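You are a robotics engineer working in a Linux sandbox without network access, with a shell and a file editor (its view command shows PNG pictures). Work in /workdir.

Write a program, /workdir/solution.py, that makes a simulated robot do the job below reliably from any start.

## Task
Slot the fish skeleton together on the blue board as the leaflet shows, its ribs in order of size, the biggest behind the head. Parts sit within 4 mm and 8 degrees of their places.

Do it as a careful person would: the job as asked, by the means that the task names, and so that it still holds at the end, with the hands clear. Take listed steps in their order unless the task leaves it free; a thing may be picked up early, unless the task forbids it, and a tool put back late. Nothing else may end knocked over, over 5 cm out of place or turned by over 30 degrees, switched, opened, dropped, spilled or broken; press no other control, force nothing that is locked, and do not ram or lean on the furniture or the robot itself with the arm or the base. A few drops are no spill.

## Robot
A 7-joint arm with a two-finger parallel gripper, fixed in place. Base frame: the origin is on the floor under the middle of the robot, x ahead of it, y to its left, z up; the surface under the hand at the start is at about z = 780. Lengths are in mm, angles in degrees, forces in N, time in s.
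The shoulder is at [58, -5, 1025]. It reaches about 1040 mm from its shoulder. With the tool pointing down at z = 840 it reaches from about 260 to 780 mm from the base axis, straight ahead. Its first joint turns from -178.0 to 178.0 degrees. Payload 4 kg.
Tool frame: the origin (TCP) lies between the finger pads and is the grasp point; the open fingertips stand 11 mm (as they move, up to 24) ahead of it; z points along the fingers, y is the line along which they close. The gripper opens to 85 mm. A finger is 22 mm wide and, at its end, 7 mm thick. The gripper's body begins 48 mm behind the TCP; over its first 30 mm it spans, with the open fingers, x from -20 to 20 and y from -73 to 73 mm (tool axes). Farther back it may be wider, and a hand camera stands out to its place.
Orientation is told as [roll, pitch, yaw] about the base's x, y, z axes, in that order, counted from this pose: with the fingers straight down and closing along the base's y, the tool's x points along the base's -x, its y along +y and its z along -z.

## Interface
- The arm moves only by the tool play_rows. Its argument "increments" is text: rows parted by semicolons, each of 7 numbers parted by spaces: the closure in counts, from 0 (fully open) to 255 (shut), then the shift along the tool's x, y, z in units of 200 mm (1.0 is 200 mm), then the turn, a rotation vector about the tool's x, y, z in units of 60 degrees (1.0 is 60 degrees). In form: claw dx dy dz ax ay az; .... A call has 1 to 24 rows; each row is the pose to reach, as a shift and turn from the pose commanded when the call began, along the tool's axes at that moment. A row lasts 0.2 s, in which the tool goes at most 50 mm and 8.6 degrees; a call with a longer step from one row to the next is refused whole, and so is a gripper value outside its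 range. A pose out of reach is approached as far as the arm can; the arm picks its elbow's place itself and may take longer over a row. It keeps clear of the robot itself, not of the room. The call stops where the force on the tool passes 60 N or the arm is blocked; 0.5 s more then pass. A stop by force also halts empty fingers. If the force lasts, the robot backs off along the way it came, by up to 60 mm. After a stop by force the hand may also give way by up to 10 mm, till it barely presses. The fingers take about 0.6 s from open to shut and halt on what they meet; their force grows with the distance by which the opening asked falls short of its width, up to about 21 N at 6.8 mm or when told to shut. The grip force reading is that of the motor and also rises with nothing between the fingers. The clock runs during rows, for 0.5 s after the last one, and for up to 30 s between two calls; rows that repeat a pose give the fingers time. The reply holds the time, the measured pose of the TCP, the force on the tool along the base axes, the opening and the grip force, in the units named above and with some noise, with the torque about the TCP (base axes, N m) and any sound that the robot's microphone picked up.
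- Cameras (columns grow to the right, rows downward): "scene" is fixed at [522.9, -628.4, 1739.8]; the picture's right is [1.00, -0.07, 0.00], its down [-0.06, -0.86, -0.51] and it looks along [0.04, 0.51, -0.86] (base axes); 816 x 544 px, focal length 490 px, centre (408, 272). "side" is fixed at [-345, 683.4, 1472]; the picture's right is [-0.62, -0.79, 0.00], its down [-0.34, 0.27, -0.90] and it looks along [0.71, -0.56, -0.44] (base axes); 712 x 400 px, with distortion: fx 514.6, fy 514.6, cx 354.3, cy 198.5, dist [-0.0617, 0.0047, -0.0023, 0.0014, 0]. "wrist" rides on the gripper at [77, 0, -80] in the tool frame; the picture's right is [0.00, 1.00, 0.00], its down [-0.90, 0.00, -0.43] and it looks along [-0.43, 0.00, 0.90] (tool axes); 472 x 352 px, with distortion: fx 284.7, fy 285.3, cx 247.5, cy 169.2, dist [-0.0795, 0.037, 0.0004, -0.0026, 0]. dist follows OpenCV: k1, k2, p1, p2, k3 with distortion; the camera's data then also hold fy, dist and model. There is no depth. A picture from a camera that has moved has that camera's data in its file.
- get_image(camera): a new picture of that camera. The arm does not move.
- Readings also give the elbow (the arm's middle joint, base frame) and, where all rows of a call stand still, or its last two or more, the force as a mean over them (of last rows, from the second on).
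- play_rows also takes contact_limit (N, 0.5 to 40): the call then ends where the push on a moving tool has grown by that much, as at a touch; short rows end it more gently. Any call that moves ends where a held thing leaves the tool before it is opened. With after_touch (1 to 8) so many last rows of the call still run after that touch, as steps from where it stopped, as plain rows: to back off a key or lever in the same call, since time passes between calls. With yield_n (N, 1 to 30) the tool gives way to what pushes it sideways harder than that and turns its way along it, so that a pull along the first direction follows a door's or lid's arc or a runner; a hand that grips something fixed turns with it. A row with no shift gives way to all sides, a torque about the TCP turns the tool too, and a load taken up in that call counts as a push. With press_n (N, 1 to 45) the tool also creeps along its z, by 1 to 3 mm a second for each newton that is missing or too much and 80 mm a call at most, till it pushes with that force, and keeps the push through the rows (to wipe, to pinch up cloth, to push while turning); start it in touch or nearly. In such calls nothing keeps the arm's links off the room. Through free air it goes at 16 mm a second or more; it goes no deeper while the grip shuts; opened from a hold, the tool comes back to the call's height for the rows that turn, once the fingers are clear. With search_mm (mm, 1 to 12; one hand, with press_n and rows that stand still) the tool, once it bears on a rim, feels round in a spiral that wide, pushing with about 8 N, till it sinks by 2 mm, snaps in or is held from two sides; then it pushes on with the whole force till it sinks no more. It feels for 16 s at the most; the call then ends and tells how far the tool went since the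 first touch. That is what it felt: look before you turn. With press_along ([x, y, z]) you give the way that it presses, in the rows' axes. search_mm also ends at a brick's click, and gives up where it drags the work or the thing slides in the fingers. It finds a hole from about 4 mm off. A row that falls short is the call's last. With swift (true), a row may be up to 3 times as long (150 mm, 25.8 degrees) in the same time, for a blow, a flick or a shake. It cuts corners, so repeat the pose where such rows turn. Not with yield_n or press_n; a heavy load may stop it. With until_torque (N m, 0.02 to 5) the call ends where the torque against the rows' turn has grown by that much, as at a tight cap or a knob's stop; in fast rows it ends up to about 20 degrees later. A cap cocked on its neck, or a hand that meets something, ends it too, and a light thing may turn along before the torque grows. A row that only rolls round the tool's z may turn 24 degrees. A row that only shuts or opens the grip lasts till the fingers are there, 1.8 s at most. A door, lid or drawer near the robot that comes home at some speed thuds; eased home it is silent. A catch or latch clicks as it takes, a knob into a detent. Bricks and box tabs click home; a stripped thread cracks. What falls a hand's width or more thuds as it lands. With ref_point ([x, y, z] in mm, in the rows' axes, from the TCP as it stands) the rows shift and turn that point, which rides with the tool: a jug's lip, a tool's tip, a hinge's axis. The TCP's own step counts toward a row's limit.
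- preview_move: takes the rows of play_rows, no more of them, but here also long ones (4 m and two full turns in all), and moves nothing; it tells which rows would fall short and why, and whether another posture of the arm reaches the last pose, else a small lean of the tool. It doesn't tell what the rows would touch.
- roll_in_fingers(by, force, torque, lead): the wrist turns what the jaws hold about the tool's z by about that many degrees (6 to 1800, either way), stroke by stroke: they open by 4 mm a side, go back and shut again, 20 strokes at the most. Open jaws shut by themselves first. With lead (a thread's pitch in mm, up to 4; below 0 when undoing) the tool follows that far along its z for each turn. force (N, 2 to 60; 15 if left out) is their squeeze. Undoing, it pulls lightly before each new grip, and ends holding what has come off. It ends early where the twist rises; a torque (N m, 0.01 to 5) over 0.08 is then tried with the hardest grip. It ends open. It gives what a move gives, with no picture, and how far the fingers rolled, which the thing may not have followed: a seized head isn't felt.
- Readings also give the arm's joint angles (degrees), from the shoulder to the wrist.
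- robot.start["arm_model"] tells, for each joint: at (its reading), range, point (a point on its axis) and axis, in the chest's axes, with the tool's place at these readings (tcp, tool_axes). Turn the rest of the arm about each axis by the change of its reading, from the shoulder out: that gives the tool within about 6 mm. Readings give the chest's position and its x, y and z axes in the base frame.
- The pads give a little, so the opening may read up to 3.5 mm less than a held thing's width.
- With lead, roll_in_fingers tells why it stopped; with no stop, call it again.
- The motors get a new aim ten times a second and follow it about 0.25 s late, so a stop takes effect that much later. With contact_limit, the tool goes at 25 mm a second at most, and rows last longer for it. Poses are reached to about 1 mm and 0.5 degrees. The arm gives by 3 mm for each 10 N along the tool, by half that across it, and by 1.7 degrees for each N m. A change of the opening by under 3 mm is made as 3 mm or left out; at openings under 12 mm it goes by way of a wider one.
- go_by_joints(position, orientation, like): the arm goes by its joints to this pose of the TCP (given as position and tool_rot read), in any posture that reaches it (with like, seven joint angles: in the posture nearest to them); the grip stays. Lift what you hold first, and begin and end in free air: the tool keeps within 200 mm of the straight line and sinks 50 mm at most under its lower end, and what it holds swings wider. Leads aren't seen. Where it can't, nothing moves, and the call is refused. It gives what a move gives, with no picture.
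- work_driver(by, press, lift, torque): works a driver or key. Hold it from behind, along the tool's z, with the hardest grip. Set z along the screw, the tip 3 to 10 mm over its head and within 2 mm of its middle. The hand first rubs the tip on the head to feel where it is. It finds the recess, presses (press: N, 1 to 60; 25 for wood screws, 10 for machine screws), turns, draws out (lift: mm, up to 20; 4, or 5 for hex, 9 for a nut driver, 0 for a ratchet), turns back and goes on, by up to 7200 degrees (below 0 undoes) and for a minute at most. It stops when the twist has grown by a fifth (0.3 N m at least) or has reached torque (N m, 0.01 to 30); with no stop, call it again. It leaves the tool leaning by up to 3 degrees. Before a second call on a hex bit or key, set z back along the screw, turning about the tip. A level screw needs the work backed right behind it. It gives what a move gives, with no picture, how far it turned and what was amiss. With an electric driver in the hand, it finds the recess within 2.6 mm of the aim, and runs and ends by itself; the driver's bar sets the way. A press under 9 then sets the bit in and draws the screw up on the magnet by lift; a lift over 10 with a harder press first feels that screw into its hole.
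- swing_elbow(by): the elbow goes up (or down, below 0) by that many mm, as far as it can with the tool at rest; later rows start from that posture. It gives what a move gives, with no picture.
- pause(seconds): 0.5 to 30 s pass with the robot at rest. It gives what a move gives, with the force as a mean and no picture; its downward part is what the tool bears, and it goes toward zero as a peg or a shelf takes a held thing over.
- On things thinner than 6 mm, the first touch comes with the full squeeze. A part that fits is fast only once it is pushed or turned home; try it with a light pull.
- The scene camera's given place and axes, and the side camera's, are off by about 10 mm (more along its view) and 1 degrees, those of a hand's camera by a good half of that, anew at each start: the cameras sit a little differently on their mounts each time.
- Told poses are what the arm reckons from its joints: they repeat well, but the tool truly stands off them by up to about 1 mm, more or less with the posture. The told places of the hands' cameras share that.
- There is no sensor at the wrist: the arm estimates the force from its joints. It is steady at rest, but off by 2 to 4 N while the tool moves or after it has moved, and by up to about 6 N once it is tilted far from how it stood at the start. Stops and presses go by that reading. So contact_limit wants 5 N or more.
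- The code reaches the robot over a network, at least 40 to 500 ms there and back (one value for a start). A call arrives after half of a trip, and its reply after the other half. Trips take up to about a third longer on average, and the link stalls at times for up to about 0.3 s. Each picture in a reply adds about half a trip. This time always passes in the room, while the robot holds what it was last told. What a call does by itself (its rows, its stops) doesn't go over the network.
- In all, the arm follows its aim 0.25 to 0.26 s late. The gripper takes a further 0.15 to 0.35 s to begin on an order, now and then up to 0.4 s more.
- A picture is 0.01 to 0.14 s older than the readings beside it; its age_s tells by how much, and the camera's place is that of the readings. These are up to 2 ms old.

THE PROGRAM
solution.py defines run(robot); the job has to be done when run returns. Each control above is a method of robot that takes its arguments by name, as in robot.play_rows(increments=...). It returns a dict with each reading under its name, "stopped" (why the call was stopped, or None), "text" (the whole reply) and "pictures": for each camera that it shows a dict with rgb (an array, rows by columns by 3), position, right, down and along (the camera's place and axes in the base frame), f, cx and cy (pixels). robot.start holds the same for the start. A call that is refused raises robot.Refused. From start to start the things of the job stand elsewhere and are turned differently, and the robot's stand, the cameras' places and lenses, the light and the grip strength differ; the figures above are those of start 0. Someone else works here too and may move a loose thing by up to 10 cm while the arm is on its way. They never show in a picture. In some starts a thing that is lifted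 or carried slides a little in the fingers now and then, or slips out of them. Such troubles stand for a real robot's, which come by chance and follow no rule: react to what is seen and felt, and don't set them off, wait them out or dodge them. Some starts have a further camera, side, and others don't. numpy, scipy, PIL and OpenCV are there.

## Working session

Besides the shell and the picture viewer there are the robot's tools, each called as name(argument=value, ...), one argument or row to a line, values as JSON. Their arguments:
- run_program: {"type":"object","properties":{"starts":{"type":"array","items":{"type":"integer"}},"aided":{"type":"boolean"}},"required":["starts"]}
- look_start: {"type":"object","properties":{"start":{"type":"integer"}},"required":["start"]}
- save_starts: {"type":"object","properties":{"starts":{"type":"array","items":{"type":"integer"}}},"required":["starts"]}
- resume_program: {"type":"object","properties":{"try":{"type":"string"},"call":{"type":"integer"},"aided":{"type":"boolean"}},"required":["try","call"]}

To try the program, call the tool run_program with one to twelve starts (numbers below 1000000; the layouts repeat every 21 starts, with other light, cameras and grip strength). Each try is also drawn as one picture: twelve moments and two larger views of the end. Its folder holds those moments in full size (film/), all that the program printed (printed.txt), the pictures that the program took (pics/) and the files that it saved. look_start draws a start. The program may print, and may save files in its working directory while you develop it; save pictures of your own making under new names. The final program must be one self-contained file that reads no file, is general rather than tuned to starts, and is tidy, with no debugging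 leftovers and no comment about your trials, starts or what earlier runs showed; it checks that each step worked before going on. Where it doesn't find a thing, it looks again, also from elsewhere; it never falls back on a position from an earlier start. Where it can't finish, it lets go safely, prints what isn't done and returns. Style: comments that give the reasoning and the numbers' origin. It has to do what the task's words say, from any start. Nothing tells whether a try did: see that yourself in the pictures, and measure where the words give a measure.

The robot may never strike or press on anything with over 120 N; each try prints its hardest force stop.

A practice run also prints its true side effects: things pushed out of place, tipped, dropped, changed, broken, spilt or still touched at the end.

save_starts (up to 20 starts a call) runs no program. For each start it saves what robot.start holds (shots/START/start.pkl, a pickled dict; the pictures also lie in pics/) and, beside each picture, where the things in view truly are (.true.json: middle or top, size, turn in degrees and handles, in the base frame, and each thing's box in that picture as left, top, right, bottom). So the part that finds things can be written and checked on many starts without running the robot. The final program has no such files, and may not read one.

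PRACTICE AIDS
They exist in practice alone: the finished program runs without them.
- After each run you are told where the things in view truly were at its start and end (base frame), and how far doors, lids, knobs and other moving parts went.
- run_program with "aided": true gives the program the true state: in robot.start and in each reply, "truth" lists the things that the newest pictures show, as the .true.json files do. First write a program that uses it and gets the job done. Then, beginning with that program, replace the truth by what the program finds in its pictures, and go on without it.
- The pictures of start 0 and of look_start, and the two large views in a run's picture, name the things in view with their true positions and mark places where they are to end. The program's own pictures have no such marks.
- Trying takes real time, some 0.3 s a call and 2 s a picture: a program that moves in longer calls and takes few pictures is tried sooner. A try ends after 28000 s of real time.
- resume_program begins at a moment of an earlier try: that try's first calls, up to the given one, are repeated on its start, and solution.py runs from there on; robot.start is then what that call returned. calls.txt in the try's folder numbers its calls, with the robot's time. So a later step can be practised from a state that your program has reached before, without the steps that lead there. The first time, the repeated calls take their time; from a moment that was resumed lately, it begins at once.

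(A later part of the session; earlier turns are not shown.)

```bash
cd /workdir; cat src/40_arm.py src/50_find.py
```

```text
# ---------------------------------------------------------------- the arm

DOWN = pose(turn=(180, 0, 0))       # fingers down, camera on the far side: joint 7 is at 0
TOOL_AT_ZERO = np.diag([-1.0, 1.0, -1.0])
CAMERA_AT = np.array([77.0, 0.0, -80.0])            # in the tool's frame, from the description
CAMERA_ALONG = np.array([-0.43, 0.0, 0.903])
TIP = 24.0                          # the nearly shut fingertips stand this far ahead of the TCP
FULLY_OPEN = 85.0


class Trouble(Exception):
    """A step didn't go as planned; the text says what was seen or felt."""


class Slipped(Trouble):
    """The held part has left the fingers."""


def finger_bodies(tool, opening):
    """Pads and linkages, as measured in pictures of the hand."""
    inner = opening / 2
    tip = TIP - 13 * (opening / FULLY_OPEN) ** 2.5
    across = pose(turn=np.full(3, 120 / np.sqrt(3)))    # outline in the tool's y-z plane
    pad = [(inner, tip), (inner + 7, tip), (inner + 12.5, tip - 6), (inner + 12.5, tip - 38),
           (inner, tip - 38)]
    linkage = [(inner, tip - 38), (inner + 12.5, tip - 38), (inner + 30, tip - 45),
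               (inner + 35, tip - 52), (61 + 0.28 * inner, -66 - 0.4 * inner), (36, -100), (0, -100),
               (0, -48)]
    return [(Plate([[(side * y, z) for y, z in ring]], thick, OTHER, OTHER, across), tool)
            for side in (1, -1) for ring, thick in ((pad, 22), (linkage, 36))]


def hand_bodies(tool, opening):
    """The whole hand: fingers, gripper base with its cable box, camera and wrist module."""
    along = pose(turn=(90, 0, 0))
    blocks = ((box(-8, -191, 92, 216), 76), (box(68, -100, 60, 36), 30), (box(40, -150, 80, 36), 100))
    return finger_bodies(tool, opening) + [
        (Plate([ring], thick, OTHER, OTHER, along), tool) for ring, thick in blocks]


def heading_and_lean(tool):
    """Splits an orientation into a turn about the vertical and a lean about a level axis."""
    axis = np.cross([0, 0, -1.0], tool[:3, 2])
    lean = axis / max(length(axis), 1e-9) * np.degrees(np.arctan2(length(axis), -tool[2, 2]))
    return yaw_of(pose(turn=-lean) @ tool), lean


def tool_pose(position, heading, lean=(0, 0, 0)):
    return pose(position, lean) @ flat(yaw=heading) @ DOWN


class Arm:
    """Moves to poses in the base frame and keeps the newest readings."""

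    def __init__(self, robot):
        self.robot = robot
        model = robot.start["arm_model"]
        joints = np.array(model["point"]) + robot.start["chest position"]
        tcp = np.array(model["tcp"]) + robot.start["chest position"]
        self.shoulder = np.r_[joints[0, :2], joints[1, 2]]
        self.hand_length = length(joints[5] - tcp)
        # 4 mm short of the stretched arm, where the elbow still bends by 12 degrees.
        self.span = length(joints[3] - joints[1]) + length(joints[5] - joints[3]) - 4
        self.claw, self.holding = 0, False
        self._read(robot.start, known=False)

    def _read(self, reply, known):
        """Keeps a reply, and the estimate of the commanded pose from which rows count.

        Each move lands about 0.5 mm off at random, so the commanded pose is carried along and
        only drawn towards the readings; after a stop it is taken from them anew.
        """
        self.reply, self.width = reply, reply["width"]
        self.tool = pose(reply["position"])
        self.tool[:3, :3] = Rotation.from_euler("xyz", reply["tool_rot"], degrees=True).as_matrix() @ TOOL_AT_ZERO
        error = inverse(self.aim) @ self.tool if known else None
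        if not known or length(error[:3, 3]) > 6:
            self.aim, self.readings = self.tool, 1
        else:
            self.readings = min(self.readings + 1, 8)
            self.aim = self.aim @ pose(error[:3, 3] / self.readings, turn_of(error) / self.readings)
        return reply

    def azimuth(self, position):
        return np.degrees(np.arctan2(position[1] - self.shoulder[1], position[0] - self.shoulder[0]))

    def outward_lean(self, position, angle):
        return apply(flat(yaw=self.azimuth(position)), (0, -angle, 0))

    def overreach(self, tool):
        """How far the wrist would lie beyond the arm's span."""
        return length(apply(tool, (0, 0, -self.hand_length)) - self.shoulder) - self.span

    def within_reach(self, tool):
        """The pose, leaning outwards about the TCP just as far as the arm needs."""
        position = tool[:3, 3].copy()
        for _ in range(40):
            if self.overreach(tool) < 0.05:
                break
            angle = max(self.overreach(tool) / 5.5, 0.02)   # a degree brings the wrist 5.4 mm at most
            tool = pose(position, self.outward_lean(position, angle)) @ pose(-position) @ tool
        return tool

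    def rows_to(self, start, goal, step):
        """Poses along the straight line, turning the way that keeps joint 7 off its ends."""
        (h0, lean0), (h1, lean1) = heading_and_lean(start), heading_and_lean(goal)
        p0, p1 = start[:3, 3], goal[:3, 3]
        h0 = self.azimuth(p0) + wrap(h0 - self.azimuth(p0))
        h1 = self.azimuth(p1) + wrap(h1 - self.azimuth(p1))
        count = int(max(length(p1 - p0) / step, np.hypot(h1 - h0, length(lean1 - lean0)) / 6)) + 1
        while True:
            rows = [self.within_reach(tool_pose(p0 + u * (p1 - p0), h0 + u * (h1 - h0),
                                                lean0 + u * (lean1 - lean0)))
                    for u in np.linspace(0, 1, count + 1)]
            if count > 200 or all(length(turn_of(inverse(a) @ b)) < 7.5 for a, b in zip(rows, rows[1:])):
                return rows[1:]
            count += count // 3 + 1

    def play(self, rows, **options):
        """Runs poses as rows; tells whether all of them ran."""
        for first in range(0, len(rows), 24):
            steps = [inverse(self.aim) @ row for row in rows[first:first + 24]]
            text = "; ".join("%d " % self.claw + " ".join(
                "%.6f" % v for v in np.r_[s[:3, 3] / 200, turn_of(s) / 60]) for s in steps)
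            reply = self.robot.play_rows(increments=text, **options)
            self.aim = self.aim @ steps[-1]
            ran = not reply["stopped"] and "out of reach" not in reply["text"]
            self._read(reply, known=ran and "press_n" not in options)
            if self.holding and ("left the tool" in (reply["stopped"] or "") or self.width < PLY / 2):
                raise Slipped("it slipped out of the fingers")
            if not ran:
                return False
        return True

    def move(self, *goals, step=40.0, opening=None):
        """Goes through the goals in free air and comes to rest at the last."""
        if opening is not None:
            self.claw = self.claw_for(opening)
        rows = [self.aim]
        for goal in goals:
            rows += self.rows_to(rows[-1], goal, step)
        # One more row lets the arm, which follows 0.25 s late, stand before a picture.
        if not self.play(rows[1:] + rows[-1:]):
            raise Trouble("the arm stopped on its way: %s" % (self.reply["stopped"] or "out of reach"))

    def travel(self, goal, height, opening=None):
        """Rises to the height, crosses over and comes down to the goal."""
        self.move(raised(self.aim, max(height - self.aim[2, 3], 0)),
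                  raised(goal, max(height - goal[2, 3], 0)), goal, opening=opening)

    def feel(self, goal, step, limit):
        """Creeps to the goal; tells whether it got there without a touch of `limit` N."""
        return self.play(self.rows_to(self.aim, goal, step), contact_limit=limit)

    @staticmethod
    def claw_for(opening):
        """Counts for an opening: 220 gives 11.2 mm, and each count less 0.345 mm more."""
        return 255 if opening == 0 else int(np.clip(round(220 - (opening - 11.2) / 0.345), 0, 255))

    def grip(self, opening):
        self.claw, self.holding = self.claw_for(opening), False
        self.play([self.aim] * 2)
        self.holding = opening == 0 and self.width > PLY / 2

    def take_posture(self):
        """Brings the elbow on top and joint 7 to its middle, from where all the table is in reach."""
        azimuth = self.azimuth(self.tool[:3, 3])
        position = apply(flat(*self.shoulder[:2], yaw=azimuth), (480, 0, TABLE_Z + 370))
        self.play([self.aim @ pose((0, 0, -k * 30)) for k in (1, 2, 3)])
        reply = self.robot.go_by_joints(position=position.tolist(), orientation=[0, 0, wrap(azimuth + 180)],
                                        like=[azimuth, 25, 0, 65, 0, 90, 0])
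        self._read(reply, known=False)

    def looking_at(self, target, distance, heading, lean=(0, 0, 0)):
        """The pose from which the wrist camera has the target in its middle."""
        for _ in range(4):
            turned = tool_pose((0, 0, 0), heading, lean)
            tool = self.within_reach(pose(target - apply(turned, CAMERA_AT + distance * CAMERA_ALONG)) @ turned)
            heading, lean = heading_and_lean(tool)
        return tool


# ---------------------------------------------------------------- finding things

class Part:
    """A plywood part. `seat` is its pose on `base`, or in the hand while it has no base."""

    def __init__(self, name, plate, base, seat):
        self.name, self.plate, self.base, self.seat = name, plate, None, seat
        self.put(base, seat)

    def put(self, base, seat):
        if self.base is not None:
            self.base.parts.remove(self)
        self.base, self.seat = base, seat
        if base is not None:
            base.parts.append(self)

    @property
    def place(self):
        return self.base.place @ self.seat


class Base:
    """The board, the strip or a block, with the parts that stand in it."""

    def __init__(self, name, plate, place):
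        self.name, self.plate, self.place, self.parts = name, plate, place, []

    def bodies(self, place=None):
        place = self.place if place is None else place
        return [(self.plate, place)] + [(part.plate, place @ part.seat) for part in self.parts]


def standing(x, y, yaw):
    return flat(x, y, -SLOT_DEPTH, yaw)


def new_block(count):
    block = Base("block of %d ribs" % count, block_plate(count), np.eye(4))
    Part("prop", PROP, block, standing(-45, 50, 90))
    Part("seaweed", WEED, block, standing(40, 50, 0))
    block.rib_seats = [standing(38 * (k - (count - 1) / 2), -32, 90) for k in range(count)]
    return block


def new_strip():
    strip = Base("strip", STRIP, np.eye(4))
    Part("backbone", SPINE, strip, standing(0, 0, 0))
    return strip


CELL = 5.0      # mm, of the map on which bases are searched


def rough_places(views, base, count):
    """Where a patch of the base's size and colour lies on the table, the likeliest first."""
    xs, ys = np.arange(-300, 1100, CELL), np.arange(-1000, 1000, CELL)
    ground = np.stack(np.meshgrid(xs, ys, [BASE_Z], indexing="ij"), -1).reshape(-1, 3)
    seen = np.array([view.colours_at(ground) for view in views])
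    looks = np.maximum((seen != OTHER).sum(0), 1)

    def share(*colours):
        return (np.isin(seen, colours).sum(0) / looks).reshape(len(xs), len(ys)).astype(np.float32)

    own = share(base.plate.face)
    inner = own + 0.7 * share(*{part.plate.face for part in base.parts} - {base.plate.face}, -1)
    inner += 0.7 * share(ORANGE) * (base.plate is not STRIP) * (base.plate.face == WOOD) - share(TABLE)
    outer = share(TABLE) - own
    half = base.plate.high[:2]
    size = int(length(half) / CELL) + 5
    offsets = np.stack(np.meshgrid(*[np.arange(-size, size + 1) * CELL] * 2, [0], indexing="ij"), -1)[:, :, 0]
    best, best_yaw = np.full(own.shape, -np.inf), np.zeros(own.shape)
    for yaw in np.arange(0, 180, 2.5):
        beyond = (np.abs(apply(flat(yaw=-yaw), offsets)[..., :2]) - half).max(2)
        patch, border = (beyond < 0).astype(np.float32), ((beyond > 3) & (beyond < 18)).astype(np.float32)
        score = (cv2.filter2D(inner, -1, patch / patch.sum(), borderType=cv2.BORDER_CONSTANT)
                 + cv2.filter2D(outer, -1, 0.5 * border / border.sum(), borderType=cv2.BORDER_CONSTANT))
        best_yaw[score > best], best = yaw, np.maximum(best, score)
    places = []
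    while len(places) < count and best.max() > 0.7:     # a clear view of the base scores 1.3 to 1.5
        i, j = np.unravel_index(best.argmax(), best.shape)
        places.append(flat(xs[i], ys[j], BASE_Z, best_yaw[i, j]))
        best[np.hypot(*np.meshgrid(xs - xs[i], ys - ys[j], indexing="ij")) < 120] = -np.inf
    return places


def slot_centres(view, board):
    """The board's slots as dark spots in its blue: (point on the board, pixel) for each in sight."""
    blue = (view.colours == BLUE).astype(np.uint8)
    if blue.sum() < 500:
        return []
    level = view.rgb[..., 2].astype(np.float32)
    top = ((blue > 0) & (level > 0.68 * np.median(level[blue > 0]))).astype(np.uint8)
    count, labels, stats, centres = cv2.connectedComponentsWithStats(1 - top)
    holes = np.array([centres[k] for k in range(1, count) if 25 < stats[k, cv2.CC_STAT_AREA] < 3000
                      and view.within(stats[k, :2], 1) and view.within(stats[k, :2] + stats[k, 2:4], 1)])
    pairs = []
    if len(holes):
        eye, rays = view.camera[:3, 3], view.rays(holes)
        on_board = apply(inverse(board), eye + rays * ((BASE_Z - eye[2]) / rays[:, 2:]))
        for slot in BOARD_SLOTS:
            away = length(on_board - slot)
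            if away.min() < 40:     # the slots are 98 mm apart or more
                pairs.append((slot, holes[away.argmin()]))
    return pairs


def calibrate(views, board):
    """The wrist camera's true place on its mount and the board's pose, from views of the board.

    Turning the hand tells the two apart. Returns them and the share of the edges that fit.
    """
    # The mount is off by about 6 mm and 0.6 degrees; the table's height is good to 0.5 mm.
    doubt = np.array([8, 8, 8, 1, 1, 1, 50, 50, 0.3, 20])

    def unpack(v):
        return pose(v[:3], v[3:6]), board @ flat(*v[6:10])

    pairs = [(view, slot, pixel) for view in views for slot, pixel in slot_centres(view, board)]
    if len(pairs) < 1.5 * len(views):
        return np.eye(4), board, 0.0

    def slot_misses(v):
        mount, place = unpack(v)
        return np.r_[np.ravel([view.project(apply(place, slot), view.told @ mount) - pixel
                               for view, slot, pixel in pairs]), 0.5 * v / doubt]

    values = least_squares(slot_misses, np.zeros(10), loss="soft_l1").x
    # Each told pose has its own error, of about 0.3 mm and 0.05 degrees.
    values = np.r_[values, np.zeros(6 * len(views))]
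    doubt = np.r_[doubt, np.tile([0.3, 0.3, 0.3, 0.05, 0.05, 0.05], len(views))]

    def cameras(v):
        return [view.told @ unpack(v)[0] @ pose(e[:3], e[3:]) for view, e in zip(views, v[10:].reshape(-1, 6))]

    for window in (2.0, 1.2):
        place = unpack(values)[1]
        for view, camera in zip(views, cameras(values)):
            view.camera = camera
        edges = [Edges(view, [(BOARD, place)], reach=window) for view in views]
        found = [e.peaks(np.zeros(len(e.points)), window) for e in edges]

        def edge_misses(v):
            motion = unpack(v)[1] @ inverse(place)
            return [e.moved(motion, camera) - at for e, camera, (at, _) in zip(edges, cameras(v), found)]

        weight = np.sqrt(np.concatenate([w for _, w in found]))
        values = least_squares(lambda v: np.r_[np.concatenate(edge_misses(v)) * weight, 0.5 * v / doubt],
                               values, loss="soft_l1", f_scale=0.5, max_nfev=10).x
    fits = [np.mean((np.abs(miss) < 0.7) & (w > 0)) if len(w) else 0.0
            for miss, (_, w) in zip(edge_misses(values), found)]
    return *unpack(values), min(fits)


def rib_costs(views, block):
    """For each slot of a block and each rib size: how many pixels would speak against it."""
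    corners = [(x, y, z) for x in (-90, 90) for y in (-62, -2) for z in (0, 130)]
    seen, fixed, depths, colours = [], [], [], []
    for view in views:
        pixels = view.pixels_around(apply(block.place, corners), 2)
        eye, rays = view.camera[:3, 3], view.rays(pixels)
        seen.append(view.colours[pixels[:, 1], pixels[:, 0]])
        fixed.append(cast(block.bodies() + view.hand, eye, rays))
        drawn = [[cast([(rib, block.place @ seat)], eye, rays) for rib in RIBS] for seat in block.rib_seats]
        depths.append(np.array([[d[0] for d in row] for row in drawn]))
        colours.append(np.array([[d[2] for d in row] for row in drawn]))
    seen, depths, colours = np.concatenate(seen), np.concatenate(depths, 2), np.concatenate(colours, 2)
    fixed_depth, _, fixed_colour = (np.concatenate(part) for part in zip(*fixed))
    counts = (seen != OTHER) & (fixed_colour != OTHER)
    slots, pixels = np.arange(len(block.rib_seats)), np.arange(len(seen))

    def against(sizes):
        depth = np.vstack([fixed_depth, depths[slots, sizes]])
        drawn = np.vstack([fixed_colour, colours[slots, sizes]])[depth.argmin(0), pixels]
        return np.sum(counts & (drawn != seen))

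    # Ribs hide each other, so each slot is tried in turn with the best guess for the others.
    sizes, costs = np.full(len(slots), len(RIBS) - 1), np.zeros((len(slots), len(RIBS)))
    for slot in np.tile(slots, 3):
        costs[slot] = [against(np.where(slots == slot, size, sizes)) for size in range(len(RIBS))]
        sizes[slot] = costs[slot].argmin()
    return costs - costs.min(1, keepdims=True)
```

```bash
cd /workdir; cat src/60_job.py; cat dev/wrap.py; cat dev/sum.sh; cat build.sh
```

```text
# ---------------------------------------------------------------- the job

GOOD_FIT = 0.5      # true poses fit with 0.63 and more, false ones with 0.36 and less


class Job:
    def __init__(self, robot):
        self.robot, self.arm = robot, Arm(robot)
        self.mount = np.eye(4)
        self.held = None
        self.board = Base("board", BOARD, np.eye(4))
        self.strip, self.blocks = new_strip(), [new_block(5), new_block(4)]

    @property
    def bases(self):
        return [self.board, self.strip, *self.blocks]

    def snap(self):
        view = View(self.robot.get_image(camera="wrist")["pictures"]["wrist"], self.mount)
        view.tool = self.arm.tool
        view.hand = finger_bodies(view.tool, self.arm.width)
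        if self.held is not None:
            view.hand.append((self.held.plate, view.tool @ self.held.seat))
        return view

    def safe_height(self):
        """The TCP's height at which the fingers, or what they hold, pass over all the parts."""
        hanging = TIP if self.held is None else apply(self.held.seat, self.held.plate.rim_points())[:, 2].max()
        return BASE_Z + 152 + 20 + hanging      # the tallest rib stands 152 mm over the board

    def go(self, goal, opening=None):
        self.arm.travel(goal, self.safe_height(), opening)

    def go_over(self, goal, opening=None):
        """Travels to where the goal lies straight below; returns a picture from there."""
        self.go(self.arm.within_reach(raised(goal, max(self.safe_height() - goal[2, 3], 0))), opening)
        return self.snap()

    def look(self, target, distance, turn=0.0, lean=0.0):
        """A picture of the target, with the hand turned from and leaning along the arm's direction."""
        arm = self.arm
        self.go(arm.looking_at(target, distance, arm.azimuth(target) + turn, arm.outward_lean(target, lean)))
        return self.snap()

    def overview(self, azimuth):
        target = apply(flat(*self.arm.shoulder[:2], yaw=azimuth), (580, 0, BASE_Z))
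        return self.look(target, 500, lean=20)

    def around(self, base):
        return [body for other in self.bases if other is not base for body in other.bodies()]

    def track(self, base, view, doubt=3.0, others=None, place=None, axes=(0, 1, 5)):
        """The base's pose in a view, given one good to `doubt` mm, and how well it fits."""
        place = base.place if place is None else place
        reach = 1.5 + doubt * view.focal[0] / (view.camera[2, 3] - BASE_Z)
        doubts = [doubt if axis < 3 else np.degrees(doubt / base.plate.high[0]) / 2 for axis in axes]
        motion, quality = fit(view, base.bodies(place), self.around(base) if others is None else others,
                              place, axes, doubts, reach)
        return motion @ place, quality

    def follow(self, base, view):
        """Corrects the base's pose from a view; tells whether it lies about where it lay."""
        # Looking along the board or the strip, the camera doesn't see how far along them it is.
        lengthwise = base not in self.blocks and abs(base.place[:3, 0] @ view.camera[:3, 0]) < 0.5
        place, quality = self.track(base, view, 10, axes=(1, 5) if lengthwise else (0, 1, 5))
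        note("follow", base.name, (inverse(base.place) @ place)[:2, 3], wrap(yaw_of(place) - yaw_of(base.place)), quality)
        if quality >= GOOD_FIT:
            base.place = place
        return quality >= GOOD_FIT

    def facing(self, base):
        """The hand's turn at which the base's length runs across the picture."""
        return wrap(2 * (yaw_of(base.place) + 90 - self.arm.azimuth(base.place[:3, 3]))) / 2

    def whole_view(self, base, turn=0.0):
        """A picture of all of the base, slanting so that the faces of its parts show."""
        distance, lean = (400, 48) if base is self.strip else (350, 0) if base is self.board else (280, 0)
        return self.look(base.place[:3, 3] + [0, 0, 30], distance, self.facing(base) + turn, lean)

    def find_again(self, base):
        """Finds a base that has been moved, looking from above and then from either side."""
        old, views = base.place, []
        for side in (0, 20, -20):
            target = apply(flat(yaw=side), old[:3, 3])
            views.append(self.look(target, 500, lean=20))
            for rough in sorted(rough_places(views, base, 3), key=lambda m: length(m[:2, 3] - old[:2, 3]))[:1]:
                base.place = rough @ flat(yaw=180 * (abs(wrap(yaw_of(rough) - yaw_of(old))) > 90))
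                view = self.whole_view(base)
                base.place, quality = self.track(base, view, 14)
                note("found again", base.name, base.place[:3, 3], yaw_of(base.place), quality)
                if quality >= GOOD_FIT:
                    return
        base.place = old
        raise Trouble("the %s isn't to be seen" % base.name)

    def survey(self):
        """Sweeps the table until all four bases have been seen."""
        views = []
        for azimuth in (0, 36, -36, -72, 72):
            views.append(self.overview(azimuth))
            if len(views) >= 3:
                boards = rough_places(views, self.board, 1)
                strips = rough_places(views, self.strip, 1)
                blocks = rough_places(views, self.blocks[0], 2)
                if len(boards + strips + blocks) == 4:
                    self.board.place, self.strip.place = boards[0], strips[0]
                    return blocks
        raise Trouble("the board, the strip and two blocks weren't all found")

    def calibrate(self):
        facing = self.facing(self.board)
        views = [self.look(apply(self.board.place, (x, 0, 0)), distance, facing + turn, lean)
                 for x, distance, turn, lean in ((-140, 260, -120, 0), (140, 260, -120, 0), (140, 250, 0, 0),
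                                                 (0, 340, 0, 22), (-140, 250, 0, 0), (-140, 260, 120, 0),
                                                 (140, 260, 120, 0))]
        mount, place, quality = calibrate(views, self.board.place)
        note("calibrated", mount[:3, 3], turn_of(mount), place[:3, 3], yaw_of(place), quality)
        if quality < 0.6:
            raise Trouble("the board's edges didn't fit in all views")
        self.mount, self.board.place = mount, place

    def identify(self, candidates, place, view):
        """Which of the candidates lies at a rough place, and which way round."""
        tries = [(*self.track(base, view, 14, [], place @ flat(yaw=flip)), base)
                 for base in candidates for flip in (0, 180)]
        note("identify", [(t[2].name, round(t[1], 2)) for t in tries])
        place, quality, base = max(tries, key=lambda t: t[1])
        base.place = place
        return base

    def read_ribs(self, places):
        left, costs, seats = list(self.blocks), [], []
        for place in places:
            view = self.look(place[:3, 3] + [0, 0, 30], 300, lean=12)
            block = self.identify(left, place, view)
            left.remove(block)
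            row = apply(block.place, (0, -32, 50))
            views = [view] + [self.look(row, 270, self.facing(block) + turn) for turn in (-45, 45)]
            block.place = self.track(block, views[-1], 2, [])[0]
            costs.append(rib_costs(views, block))
            seats += [(block, seat) for seat in block.rib_seats]
        costs = np.vstack(costs)
        note('rib margins', np.sort(costs, 1)[:, 1])
        for slot, size in zip(*linear_sum_assignment(costs)):
            Part("rib %d" % (size + 1), RIBS[size], *seats[slot])

    def clearance(self, tool, opening, part):
        """How near the hand comes to anything but the part that it takes."""
        points = np.vstack([apply(other.place, other.plate.rim_points())
                            for base in self.bases for other in base.parts if other is not part])
        points = points[length(points[:, :2] - tool[:2, 3]) < 150]
        return min(plate.distance(apply(inverse(place @ plate.frame), points)).min(initial=99)
                   for plate, place in hand_bodies(tool, opening))

    def plan_grip(self, part, goal):
        """The tool's pose on the part, and the lean across the part needed to take it."""
        arm, plate = self.arm, part.plate
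        # The pads' middle on the part, and how far the fingertips go beyond it.
        x, z, beyond = {SPINE: (RIB_X[3] + 13.5, SPINE_Z, 16), PROP: (0, 74, 15), WEED: (0, 60, 12)}.get(
            plate, (0, plate.high[1] - 10, min(10, plate.high[1] / 2 - 26.5)))
        options = []
        for flip in (0, 180):
            for along in range(-20, 21, 2):
                grip = pose((x, 0, z), (0, along, 0)) @ flat(yaw=flip) @ DOWN @ pose((0, 0, beyond - TIP))
                if arm.overreach(raised(goal @ grip, 25 + plate.high[1] / 2 * (plate in RIBS))) > 0:
                    continue
                for across in sorted(np.arange(-16, 16.1, 0.5), key=abs):
                    lean = pose((x, 0, z), (across, 0, 0)) @ pose((-x, 0, -z))
                    tool = part.place @ lean @ grip
                    if arm.overreach(raised(tool, SLOT_DEPTH)) <= 0:
                        twist = max(abs(wrap(heading_and_lean(t)[0] - arm.azimuth(t[:3, 3])))
                                    for t in (tool, goal @ grip))
                        cost = abs(across) + abs(along) / (3 if plate is SPINE else 6) + twist / 100 + 99 * (twist > 160)
                        options.append((cost, along, across, grip, lean))
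                        break
        if not options:
            raise Trouble("the %s or its place is out of reach" % part.name)
        best = None
        for cost, along, across, grip, lean in sorted(options, key=lambda o: o[0]):
            if best is not None and cost >= best[0]:
                break
            opening = 16 + 30 * np.tan(np.radians(abs(across)))
            gap = self.clearance(part.place @ lean @ grip, opening, part)
            cost += 3 * max(5 - gap, 0)
            if best is None or cost < best[0]:
                best = cost, grip, lean, opening, (along, across, gap)
        note("grip", part.name, best[4])
        return best[1:4]

    def pick(self, part, goal):
        arm, base = self.arm, part.base
        if base is self.strip and not self.follow(base, self.whole_view(base)):
            self.find_again(base)
        grip, lean, opening = self.plan_grip(part, goal)
        if not self.follow(base, self.go_over(part.place @ lean @ grip @ pose((0, 0, -34)), opening)):
            self.find_again(base)
            raise Trouble("the %s had been moved" % base.name)
        tool = part.place @ lean @ grip
        over = tool @ pose((0, 0, -34))
        arm.move(arm.within_reach(raised(over, arm.aim[2, 3] - over[2, 3])))
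        if not (arm.feel(over, 8, 8) and arm.feel(tool, 8, 8)):
            raise Trouble("the fingers met something over the %s" % part.name)
        arm.grip(0)
        note("gripped", arm.width, arm.reply["wrist_force"])
        if not arm.holding or arm.width > PLY + 4:
            raise Trouble("the fingers didn't get the %s" % part.name)
        error = inverse(tool) @ arm.tool
        # A part that is taken aslant swings about its foot as it comes out of its slot.
        swing = part.place[:3, 3] - (part.place @ lean)[:3, 3]
        # The pads square and centre the part; within its own plane it stays as it stood.
        part.put(None, inverse(grip @ pose(error[:3, 3] * [1, 0, 1], turn_of(error) * [0, 1, 0])))
        self.held = part
        out = flat(*0.7 * swing[:2], SLOT_DEPTH) @ arm.aim
        arm.move(arm.within_reach(out), arm.within_reach(raised(out, 12)), step=6)

    def insert(self, part, seat, depth):
        """Lowers the held part into its seat on the board, which it enters `depth` mm above."""
        arm, board = self.arm, self.board

        def goal(height):
            return raised(board.place @ seat @ inverse(part.seat), height)

        def short():
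            return (inverse(board.place @ seat) @ arm.tool @ part.seat)[:3, 3]

        if not self.follow(board, self.go_over(goal(depth + 14))):
            self.find_again(board)
            raise Trouble("the board had been moved")
        arm.move(arm.within_reach(goal(arm.aim[2, 3] - goal(0)[2, 3])))
        if not arm.feel(goal(depth + 14), 8, 8):
            raise Trouble("the %s met something over its place" % part.name)
        if not self.follow(board, self.snap()):
            raise Trouble("the board had been moved")
        arm.move(goal(depth + 12))
        note("hover", short())
        arm.feel(goal(depth - 6), 2.5, 6)
        note("entered", short(), arm.reply["wrist_force"], bool(arm.reply["stopped"]))
        if short()[2] < depth - 3:
            arm.feel(goal(-2), 4, 8)
            note("pushed", short(), arm.reply["wrist_force"], bool(arm.reply["stopped"]))
        for _ in range(2):
            if short()[2] > (3 if part.plate is SPINE else 9):
                before = short()[2]
                arm.play([arm.aim] * 3, press_n=7, search_mm=4)
                note("searched", short(), arm.reply["wrist_force"])
                if short()[2] > before - 2:
                    break
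        if short()[2] > 1:
            arm.play([arm.aim] * 6, press_n=10)
            note("pressed", short(), arm.reply["wrist_force"])
        if short()[2] > 10:
            raise Trouble("the %s didn't go home" % part.name)
        arm.grip(13.5)
        part.put(board, seat)
        self.held = None
        arm.move(arm.aim @ pose((0, 0, -36)), step=12)

    def sits(self, part, view):
        """Whether the view shows the part in its seat."""
        others = [body for base in self.bases for body in base.bodies() if not np.allclose(body[1], part.place)]
        motion, quality = fit(view, [(part.plate, part.place)], others, part.place, (0, 2), (2, 2), 2)
        off = (inverse(part.place) @ motion @ part.place)[:3, 3]
        note("sits", part.name, off, quality)
        return quality >= GOOD_FIT

    def check(self, part):
        """Looks at the board from the tail's side, where the newest rib stands in front."""
        tail = wrap(yaw_of(self.board.place) - self.arm.azimuth(self.board.place[:3, 3]) - self.facing(self.board))
        view = self.whole_view(self.board, np.sign(tail) * 45)
        if not self.follow(self.board, view):
            self.find_again(self.board)
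            view = self.whole_view(self.board, np.sign(tail) * 45)
        return self.sits(part, view)

    def recover(self, part):
        at = self.arm.tool[:3, 3] * [1, 1, 0] + [0, 0, BASE_Z]
        self.arm.grip(85)
        self.held = None
        self.look(at, 480, lean=20)
        truth = [t for t in SPY.log[-1][3].get("truth", []) if abs(max(t["size"]) - max(part.plate.high - part.plate.low)) < 1.5]
        note("DROPPED", part.name, truth)
        t = min(truth, key=lambda t: -50 * t["tilt"] + length(np.array(t["centre"]) - at))
        for turn, lean in ((0, 25), (-90, 0), (0, 0), (90, 0), (0, 50)):
            self.look(np.array(t["centre"]), 260, turn, lean)
        raise SystemExit

    def steps(self):
        """The leaflet's steps in order: each part with its seat on the board and its depth."""
        parts = [part for base in self.bases for part in base.parts]
        # The board is the same both ways round; take the way in which the backbone lies ready.
        if abs(wrap(yaw_of(self.board.place) - yaw_of(self.strip.place))) > 90:
            self.board.place = self.board.place @ flat(yaw=180)
        steps = []
        for plate, slots, yaw in ((PROP, BOARD_SLOTS[:2], 90), (WEED, BOARD_SLOTS[2:], 0)):
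            pair = sorted((p for p in parts if p.plate is plate),
                          key=lambda p: apply(inverse(self.board.place), p.place[:3, 3])[0])
            steps += [(part, standing(*slot[:2], yaw), SLOT_DEPTH) for part, slot in zip(pair, slots)]
        spine = flat(z=FORK_Z - SLOT_DEPTH - NOTCH_Z)
        steps.append((next(p for p in parts if p.plate is SPINE), spine, 89 - FORK_Z + 24))
        for rib, x in zip(RIBS, RIB_X):
            half = rib.high[1] / 2
            steps.append((next(p for p in parts if p.plate is rib), spine @ flat(x, 0, SPINE_Z - half, 90), half + 14))
        return steps

    def run(self):
        self.arm.take_posture()
        places = self.survey()
        self.calibrate()
        self.identify([self.strip], self.strip.place, self.whole_view(self.strip))
        self.read_ribs(places)
        for part, seat, depth in self.steps():
            if part.plate is not SPINE and abs(wrap(yaw_of(self.board.place @ seat) - yaw_of(part.place))) > 90:
                seat = seat @ flat(yaw=180)
            for attempt in range(4):
                try:
                    if self.held is None:
                        self.pick(part, self.board.place @ seat)
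                    self.insert(part, seat, depth)
                    self.check(part)
                    break
                except Slipped:
                    self.recover(part)
                except Trouble as trouble:
                    note("TROUBLE", trouble)
                    if self.held is None:
                        self.arm.grip(20)
                    self.arm.move(self.arm.within_reach(raised(self.arm.aim, 30)), step=10)
            else:
                raise Trouble("gave up")
        self.arm.grip(FULLY_OPEN)


def note(*items):
    pass


def run(robot):
    Job(robot).run()
import sys; sys.path.insert(0,'/workdir')
import numpy as np, time, pickle, types
from scipy.spatial.transform import Rotation
np.set_printoptions(precision=2,suppress=True,linewidth=200)
fish=types.ModuleType('fish'); src=open('/workdir/fish.py').read(); exec(compile(src,'/workdir/fish.py','exec'),fish.__dict__); sys.modules['fish']=fish
STD=('position','tool_rot','wrist_force','moment','width','gripper_force','joint','elbow','chest','time_s','truth')
class Spy:
    def __init__(s,r): s._r=r; s.start=r.start; s.Refused=r.Refused; s.n=0; s.t=0; s.log=[(0,'start',{},r.start)]; s.last=r.start; s.things={}
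    def watch(s,o):
        R=Rotation.from_euler('xyz',s.last['tool_rot'],degrees=True).as_matrix()@np.diag([-1.,1,-1]); p=np.array(s.last['position'])
        for t in o.get('truth') or []:
            if 'centre' not in t: continue
            key=(t['name'],tuple(sorted(t['size']))) if t['name']=='fish rib' else (t['name'],)
            c=np.array(t['centre']); old=s.things.setdefault(key,[]); loc=R.T@(c-p)
            now=dict(c=c,yaw=t.get('yaw') or 0,tilt=t.get('tilt') or 0,loc=loc,held=s.last['width']<9 and np.linalg.norm(loc)<90 and abs(loc[1])<4.5 and abs(loc[0])<45 and min(t['size'])<7)
            limit=2 if t['name'] in ('forked prop','plywood seaweed','slotted block') else 1
            d=lambda i:min(np.linalg.norm(old[i]['c']-c),np.linalg.norm(old[i]['loc']-loc)+5 if old[i]['held'] else 1e9)
            k=min(range(len(old)),key=d,default=None)
            if k is None or (d(k)>150 and len(old)<limit):
                old.append(now)
                if 'rib' not in t['name'] and 'prop' not in t['name'] and 'weed' not in t['name']: print('   TRUTH',t['name'],c,t.get('yaw'))
                continue
            w=old[k]; name=t['name']+(' %d'%max(t['size']) if 'rib' in t['name'] else '')
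            if now['held'] and w['held']:
                if np.linalg.norm(w['loc']-loc)>2.4: print('   [%d] TRUTH IN HAND'%s.n,name,w['loc'],'->',loc,'yaw',now['yaw'],'tilt',now['tilt']); old[k]=now
                else: w['c'],w['yaw'],w['tilt']=c,now['yaw'],now['tilt']
            elif now['held']: old[k]=now; print('   [%d] TRUTH HELD'%s.n,name,loc,'at',c,'yaw',now['yaw'],'tilt',now['tilt'])
            elif w['held']: old[k]=now; print('   [%d] TRUTH LEFT'%s.n,name,'at',c,'yaw',now['yaw'],'tilt',now['tilt'],t.get('foot_top_z'))
            elif np.linalg.norm(w['c']-c)>1.8 or abs((w['yaw']-now['yaw']+90)%180-90)>1.5 or abs(w['tilt']-now['tilt'])>1.5:
                print('   [%d] TRUTH MOVED'%s.n,name,w['c'],w['yaw'],'->',c,now['yaw'],'tilt',now['tilt']); old[k]=now
    def __getattr__(s,k):
        f=getattr(s._r,k)
        def g(**kw):
            o=f(**kw); s.n+=1; s.t=o.get('time_s',s.t)
            if 'position' in o: s.last=o
            s.log.append((s.n,k,kw,o))
            s.watch(o)
            if k!='get_image':
                extra=[l[:200] for l in o.get('text','').split('\n') if l.strip() and not l.startswith(STD)]
                if extra and not (len(extra)==1 and extra[0].startswith('mean force')): print('   [%d] TEXT'%s.n,extra,flush=True)
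            return o
        return g
def fmt(x):
    if isinstance(x,(float,np.floating)): return '%.2f'%x
    if isinstance(x,(tuple,list)): return '('+', '.join(fmt(v) for v in x)+')'
    return str(x)
def run(robot,main=None):
    global print
    out=open('notes.txt','w')
    import builtins
    print=lambda *a,**k: builtins.print(*a,file=out,flush=True)
    spy=Spy(robot); t0=time.time()
    fish.note=lambda *a: print('[%d %.0fs]'%(spy.n,spy.t),*[fmt(x) for x in a],flush=True)
    fish.SPY=spy
    try: (main or fish.run)(spy)
    except SystemExit: pass
    except Exception as e:
        import traceback; print(traceback.format_exc()); builtins.print('CRASH',repr(e))
    finally:
        pickle.dump(spy.log,open('log.pkl','wb')); print('real time %.0f s, cpu %.0f s'%(time.time()-t0,time.process_time()))
#!/bin/bash
# summary of a batch
for d in /workdir/runs/$1_start*; do echo "== $(basename $d) $(tail -1 $d/notes.txt)"; grep -E "${2:-IN HAND|MOVED|searched|left the|TROUBLE|DROPPED|found again|Error|Trouble}" $d/notes.txt | cut -c1-${3:-190}; done
#!/bin/bash
cd /workdir; cat src/*.py > fish.py
```

```bash
cd /workdir; sed -n '/grip seaweed/,$p' runs/015_start19/notes.txt | cut -c1-220 | head -90; ls runs/015_start19 runs/015_start19/film | head -40
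```

```text
[77 185s] grip seaweed (0, 0.00, 19.12)
[80 193s] follow block of 5 ribs [-0.31 -0.67] 0.09 0.85
   [84] TRUTH HELD plywood seaweed [-1.43  0.26 36.3 ] at [567. 333. 821.] yaw -79.0 tilt 1
[84 204s] gripped 6.10 (0.10, 1.20, 1.40)
[87 210s] follow board [ 0.   -0.79] 0.01 0.98
[90 219s] follow board [ 0.   -0.42] -0.13 0.52
[91 221s] hover [-0.42  0.54 24.65]
[92 223s] entered [-0.84  0.36  6.65] (0.60, 2.10, 1.80) False
[93 225s] pushed [-0.32  0.26 -0.05] (-1.50, 1.30, 6.20) False
   [94] TRUTH LEFT plywood seaweed at [633.  74. 821.] yaw -90.0 tilt 0 [785.0, 857.0]
[98 236s] follow board [0.04 0.78] 0.13 0.99
[98 236s] sits seaweed [-0.25 -0.   -0.23] 1.00
[98 236s] grip seaweed (8, 13.50, 4.99)
[100 241s] follow block of 4 ribs [ 0.8  -0.87] -0.13 0.74
   [104] TRUTH MOVED plywood seaweed [ 727. -392.  821.] -105.0 -> [ 726. -391.  823.] -105.0 tilt 4
[104 252s] gripped 9.40 (2.50, -0.90, 2.10)
   [105] TRUTH MOVED fish rib 122 [ 673. -277.  846.] -105.0 -> [ 676. -279.  846.] -105.0 tilt 1
   [105] TRUTH MOVED fish rib 131 [ 653. -350.  851.] -105.0 -> [ 626. -342.  844.] -105.0 tilt 36
   [105] TRUTH MOVED fish rib 104 [ 643. -387.  837.] -105.0 -> [ 637. -386.  838.] -105.0 tilt 13
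   [105] TRUTH HELD plywood seaweed [ 2.18  0.95 35.93] at [ 720. -390.  846.] yaw -105.0 tilt 13
   [105] TRUTH MOVED slotted block [ 689. -340.  789.] -105.0 -> [ 692. -340.  789.] -105.0 tilt 0
   [106] TRUTH MOVED fish rib 131 [ 626. -342.  844.] -105.0 -> [ 580. -306.  795.] 165.0 tilt 101
   [106] TRUTH MOVED fish rib 104 [ 637. -386.  838.] -105.0 -> [ 575. -369.  813.] -103.0 tilt 116
[107 259s] follow board [-0.   -0.26] -0.02 0.96
[110 268s] follow board [0.   0.21] -0.05 0.39
[110 268s] TROUBLE the board had been moved
[113 273s] follow board [ 0.   -0.02] 0.02 0.96
[116 282s] follow board [-0.    0.19] -0.02 0.42
[116 282s] TROUBLE the board had been moved
[119 287s] follow board [-0.   -0.15] 0.02 0.97
[122 296s] follow board [0.   0.39] -0.10 0.38
[122 296s] TROUBLE the board had been moved
[125 300s] follow board [0.   0.32] -0.03 0.98
[128 309s] follow board [-0.   -0.07] 0.06 0.39
[128 309s] TROUBLE the board had been moved
Traceback (most recent call last):
  File "/workdir/dev/wrap.py", line 55, in run
    try: (main or fish.run)(spy)
         ~~~~~~~~~~~~~~~~~~^^^^^
  File "/workdir/fish.py", line 1139, in run
    Job(robot).run()
    ~~~~~~~~~~~~~~^^
  File "/workdir/fish.py", line 1130, in run
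    raise Trouble("gave up")
fish.Trouble: gave up

real time 320 s, cpu 12 s
runs/015_start19:
calls.txt
film
film.png
log.pkl
notes.txt
pics
printed.txt
solution.py

runs/015_start19/film:
00_0s.png
01_22s.png
02_48s.png
03_66s.png
04_83s.png
05_105s.png
06_131s.png
07_156s.png
08_185s.png
09_219s.png
10_268s.png
11_312s.png
```

```bash
cd /workdir; for s in 12 13 8 18; do echo == $s; sed -n '/grip seaweed/,/grip backbone/p' runs/015_start$s/notes.txt | cut -c1-200 | grep -v "TEXT"; done
```

```text
== 12
[77 176s] grip seaweed (0, 0.00, 19.12)
[79 182s] follow block of 5 ribs [-0.44 -0.27] -0.05 0.87
   [83] TRUTH HELD plywood seaweed [-0.07 -0.04 35.9 ] at [621. 216. 821.] yaw -120.0 tilt 0
[83 192s] gripped 5.90 (-0.50, 1.50, 1.00)
[86 198s] follow board [ 0.   -0.85] -0.01 0.97
[89 207s] follow board [-0.    0.11] -0.06 0.56
[90 209s] hover [-0.53 -0.21 24.26]
[91 211s] entered [-0.79  0.29  7.26] (0.70, 1.80, 0.40) False
[92 212s] pushed [-0.33  0.54  0.06] (0.30, 1.40, 2.80) False
   [93] TRUTH LEFT plywood seaweed at [634. -26. 821.] yaw -90.0 tilt 0 [785.0, 857.0]
[97 223s] follow board [0.03 0.31] 0.06 1.00
[97 223s] sits seaweed [-1.04  0.   -0.96] 1.00
[97 223s] grip seaweed (4, 5.50, 4.91)
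[99 228s] follow block of 4 ribs [-0.24 -0.35] -0.13 0.85
   [103] TRUTH HELD plywood seaweed [ 1.01  0.74 36.3 ] at [ 590. -518.  821.] yaw -127.0 tilt 4
[103 238s] gripped 6.50 (1.10, -1.90, 2.10)
   [105] TRUTH IN HAND plywood seaweed [ 1.01  0.74 36.3 ] -> [ 2.82 -0.2  47.72] yaw -90.0 tilt 1
[106 245s] follow board [-0.    0.18] -0.02 0.95
[109 254s] follow board [ 0.  -0.1] 0.11 0.45
[109 254s] TROUBLE the board had been moved
[112 258s] follow board [0.   0.16] 0.00 0.93
[115 267s] follow board [-0.   -0.73] 0.19 0.56
[116 269s] hover [-0.07 -0.33 24.66]
[117 271s] entered [-0.17  0.27 11.96] (-0.30, -1.30, -0.10) True
   [118] TRUTH MOVED forked prop [ 582. -258.  830.] -90.0 -> [ 578. -259.  830.] -91.0 tilt 0
   [118] TRUTH MOVED blue display board [ 582. -100.  789.] -90.0 -> [ 580. -101.  789.] -91.0 tilt 0
[118 288s] searched [-1.35 -1.26 10.15] (-5.10, -4.10, 7.80)
[119 290s] pressed [-1.48 -0.99 10.15] (-5.70, -3.20, 9.30)
[119 290s] TROUBLE the seaweed didn't go home
   [120] TRUTH MOVED forked prop [582.  58. 830.] -90.0 -> [584.  60. 830.] -91.0 tilt 0
   [120] TRUTH MOVED plywood seaweed [634. -26. 821.] -90.0 -> [635. -24. 821.] -91.0 tilt 0
   [120] TRUTH MOVED forked prop [ 578. -259.  830.] -91.0 -> [ 580. -256.  830.] -91.0 tilt 0
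   [120] TRUTH MOVED blue display board [ 580. -101.  789.] -91.0 -> [582. -98. 789.] -91.0 tilt 0
[122 294s] follow board [0.   0.38] -0.95 0.89
[125 303s] follow board [0.   0.06] -0.12 0.42
[125 303s] TROUBLE the board had been moved
[128 308s] follow board [0.   0.15] 0.06 0.95
[131 316s] follow board [0.   0.35] -0.15 0.62
[132 318s] hover [ 0.56 -0.14 24.95]
[133 320s] entered [ 0.66  0.24 22.35] (-0.90, 0.10, 0.50) True
   [134] TRUTH IN HAND plywood seaweed [ 2.82 -0.2  47.72] -> [ 2.51 -0.23 45.04] yaw -91.0 tilt 3
[134 334s] searched [-4.95 -0.91  9.75] (0.50, -1.10, 0.60)
   [135] TRUTH MOVED forked prop [584.  60. 830.] -91.0 -> [584.  64. 830.] -91.0 tilt 0
   [135] TRUTH MOVED plywood seaweed [635. -24. 821.] -91.0 -> [635. -20. 821.] -91.0 tilt 0
   [135] TRUTH MOVED forked prop [ 580. -256.  830.] -91.0 -> [ 580. -252.  830.] -91.0 tilt 0
   [135] TRUTH MOVED blue display board [582. -98. 789.] -91.0 -> [582. -94. 789.] -91.0 tilt 0
[135 351s] searched [-4.68 -0.27  7.87] (-0.70, 2.90, 6.40)
[136 353s] pressed [-4.78  0.1   7.86] (-1.70, 3.10, 10.50)
   [137] TRUTH LEFT plywood seaweed at [ 529. -169.  821.] yaw -91.0 tilt 0 [785.0, 857.0]
[140 360s] follow board [-5.9  -0.65] 0.11 0.98
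[140 360s] sits seaweed [0.12 0.   0.04] 1.00
[142 364s] follow strip [ 0.13 -0.19] 0.01 0.97
[142 364s] grip backbone (0, 0.00, 86.32)
== 13
[77 179s] grip seaweed (0, 0.00, 19.12)
[80 187s] follow block of 5 ribs [-0.49 -0.51] 0.18 0.92
   [84] TRUTH HELD plywood seaweed [ 0.02  0.51 36.2 ] at [660. 294. 821.] yaw -81.0 tilt 0
[84 198s] gripped 5.90 (0.10, 1.70, 1.50)
[87 204s] follow board [ 0.   -0.61] -0.01 0.99
[90 213s] follow board [ 0.   -0.09] -0.02 0.58
[91 215s] hover [-0.27  0.41 24.86]
[92 218s] entered [-0.83  0.41  6.66] (0.90, 3.00, 0.40) False
[93 220s] pushed [0.6  1.21 0.06] (0.50, 3.00, 5.70) False
   [94] TRUTH LEFT plywood seaweed at [684.  24. 821.] yaw -90.0 tilt 0 [785.0, 857.0]
[98 231s] follow board [0.51 0.92] -0.12 0.95
[98 231s] sits seaweed [-1.13  0.   -0.8 ] 1.00
[98 231s] grip seaweed (-10, 0.00, 8.66)
[100 235s] follow block of 4 ribs [-0.57 -0.71] 0.03 0.89
   [104] TRUTH HELD plywood seaweed [-4.   -0.12 36.06] at [ 633. -470.  821.] yaw -96.0 tilt 0
[104 246s] gripped 5.90 (1.20, -0.50, 1.90)
[107 252s] follow board [-0.   -0.41] 0.03 0.99
[110 261s] follow board [ 0.   -0.03] 0.06 0.67
[111 263s] hover [ 0.34  0.08 25.26]
[112 266s] entered [ 0.19  0.49 12.06] (2.30, 1.90, 1.10) True
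   [113] TRUTH MOVED forked prop [631. 108. 830.] -90.0 -> [628. 106. 830.] -91.0 tilt 0
   [113] TRUTH MOVED plywood seaweed [684.  24. 821.] -90.0 -> [679.  23. 821.] -90.0 tilt 0
   [113] TRUTH MOVED forked prop [ 632. -208.  830.] -90.0 -> [ 626. -210.  830.] -90.0 tilt 0
   [113] TRUTH IN HAND plywood seaweed [-4.   -0.12 36.06] -> [-1.94 -0.04 33.21] yaw -90.0 tilt 5
   [113] TRUTH MOVED blue display board [632. -50. 789.] -90.0 -> [627. -52. 789.] -90.0 tilt 0
[113 284s] searched [-3.35 -5.6  -2.12] (2.00, -1.90, 8.80)
   [114] TRUTH LEFT plywood seaweed at [ 574. -127.  821.] yaw -90.0 tilt 0 [785.0, 857.0]
[117 291s] follow board [ 1.71 -5.09] -0.22 1.00
[117 291s] sits seaweed [-0.26  0.    0.94] 1.00
[119 295s] follow strip [0.17 0.23] 0.01 0.99
[119 295s] grip backbone (0, 8.50, 99.00)
== 8
[77 159s] grip seaweed (0, 0.00, 19.12)
[79 163s] follow block of 5 ribs [ 0.36 -0.45] -0.04 0.86
   [83] TRUTH HELD plywood seaweed [-0.06 -0.4  36.7 ] at [685. 181. 821.] yaw -53.0 tilt 0
[83 172s] gripped 6.00 (0.10, -0.40, 4.20)
[86 178s] follow board [-0.   -0.38] -0.02 0.98
[89 186s] follow board [ 0.   -0.27] 0.03 1.00
[90 188s] hover [ 0.5  -0.26 25.08]
[91 190s] entered [0.1  0.15 6.98] (-0.30, -0.30, 0.80) False
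[92 191s] pushed [ 0.17  0.05 -0.02] (-0.40, -0.70, 5.50) False
   [93] TRUTH LEFT plywood seaweed at [ 634. -125.  821.] yaw -90.0 tilt 0 [785.0, 857.0]
[96 197s] follow board [0.04 0.56] 0.03 0.98
[96 197s] sits seaweed [-0.37 -0.   -0.25] 1.00
[96 197s] grip seaweed (-10, 0.00, 8.66)
[98 201s] follow block of 4 ribs [-0.23 -0.75] -0.04 0.90
   [102] TRUTH HELD plywood seaweed [-2.62 -0.52 35.36] at [ 539. -589.  821.] yaw -78.0 tilt 0
[102 210s] gripped 6.00 (0.50, 0.60, 2.90)
[105 216s] follow board [-0.   -0.26] -0.03 0.98
[108 224s] follow board [ 0.   -0.08] -0.01 0.57
[109 225s] hover [-0.28  0.28 24.58]
[110 228s] entered [-0.09 -0.22 10.18] (0.20, 0.00, 1.60) True
   [111] TRUTH MOVED forked prop [581. -42. 830.] -90.0 -> [577. -46. 830.] -90.0 tilt 0
   [111] TRUTH MOVED plywood seaweed [ 634. -125.  821.] -90.0 -> [ 629. -129.  821.] -90.0 tilt 0
   [111] TRUTH MOVED forked prop [ 582. -357.  830.] -90.0 -> [ 577. -362.  830.] -90.0 tilt 0
   [111] TRUTH MOVED blue display board [ 582. -200.  789.] -90.0 -> [ 577. -204.  789.] -90.0 tilt 0
[111 246s] searched [ 3.62 -5.94 -0.26] (4.20, -5.00, 9.60)
   [112] TRUTH LEFT plywood seaweed at [ 524. -279.  821.] yaw -90.0 tilt 1 [785.0, 857.0]
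[115 252s] follow board [ 4.56 -4.82] -0.13 0.98
[115 252s] sits seaweed [-0.09 -0.    0.27] 1.00
[117 256s] follow strip [-0.04 -0.48] -0.00 1.00
[117 256s] grip backbone (0, 0.00, 62.30)
== 18
[77 159s] grip seaweed (0, 0.00, 19.12)
[79 164s] follow block of 5 ribs [-0.06 -0.36] 0.04 0.89
   [83] TRUTH HELD plywood seaweed [-0.12 -0.02 36.  ] at [626. 172. 821.] yaw -100.0 tilt 0
[83 174s] gripped 6.10 (-3.80, -0.20, 0.60)
[86 178s] follow board [-0.  -0.6] 0.01 0.97
[89 187s] follow board [0.   0.12] -0.00 0.58
[90 188s] hover [-0.33  0.27 25.85]
[91 191s] entered [-0.13  0.67 11.65] (-0.30, 0.60, 0.40) True
   [92] TRUTH MOVED forked prop [582.  58. 830.] -90.0 -> [584.  58. 830.] -90.0 tilt 0
   [92] TRUTH MOVED forked prop [ 583. -258.  830.] -90.0 -> [ 585. -258.  830.] -90.0 tilt 0
   [92] TRUTH MOVED blue display board [ 582. -100.  789.] -90.0 -> [ 584. -100.  789.] -90.0 tilt 0
[92 209s] searched [ 0.47  1.91 -0.63] (1.60, 1.70, 9.50)
   [93] TRUTH LEFT plywood seaweed at [636. -25. 821.] yaw -90.0 tilt 1 [785.0, 857.0]
[97 220s] follow board [0.26 2.39] 0.06 0.98
[97 220s] sits seaweed [-0.78 -0.   -0.73] 1.00
[97 220s] grip seaweed (-10, 0.00, 8.66)
[99 223s] follow block of 4 ribs [-0.42 -0.52] 0.05 0.83
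   [103] TRUTH HELD plywood seaweed [-3.36 -0.37 35.64] at [ 599. -516.  821.] yaw -91.0 tilt 0
[103 232s] gripped 6.10 (-1.20, -0.10, 0.60)
[106 238s] follow board [0.   0.03] 0.02 0.94
[109 246s] follow board [ 0.   -0.11] -0.10 0.58
[110 248s] hover [-0.34  0.17 24.36]
[111 250s] entered [-0.44  0.27  6.36] (-2.50, -2.10, -0.60) False
[112 251s] pushed [-0.04  0.39 -0.14] (-4.10, -1.40, 4.60) False
   [113] TRUTH LEFT plywood seaweed at [ 532. -176.  821.] yaw -90.0 tilt 0 [785.0, 857.0]
[116 257s] follow board [-0.1  -0.11] 0.09 0.99
[116 257s] sits seaweed [0.11 0.   0.74] 1.00
[118 261s] follow strip [0.03 0.05] 0.04 0.99
[118 261s] grip backbone (0, 0.00, 99.00)
```

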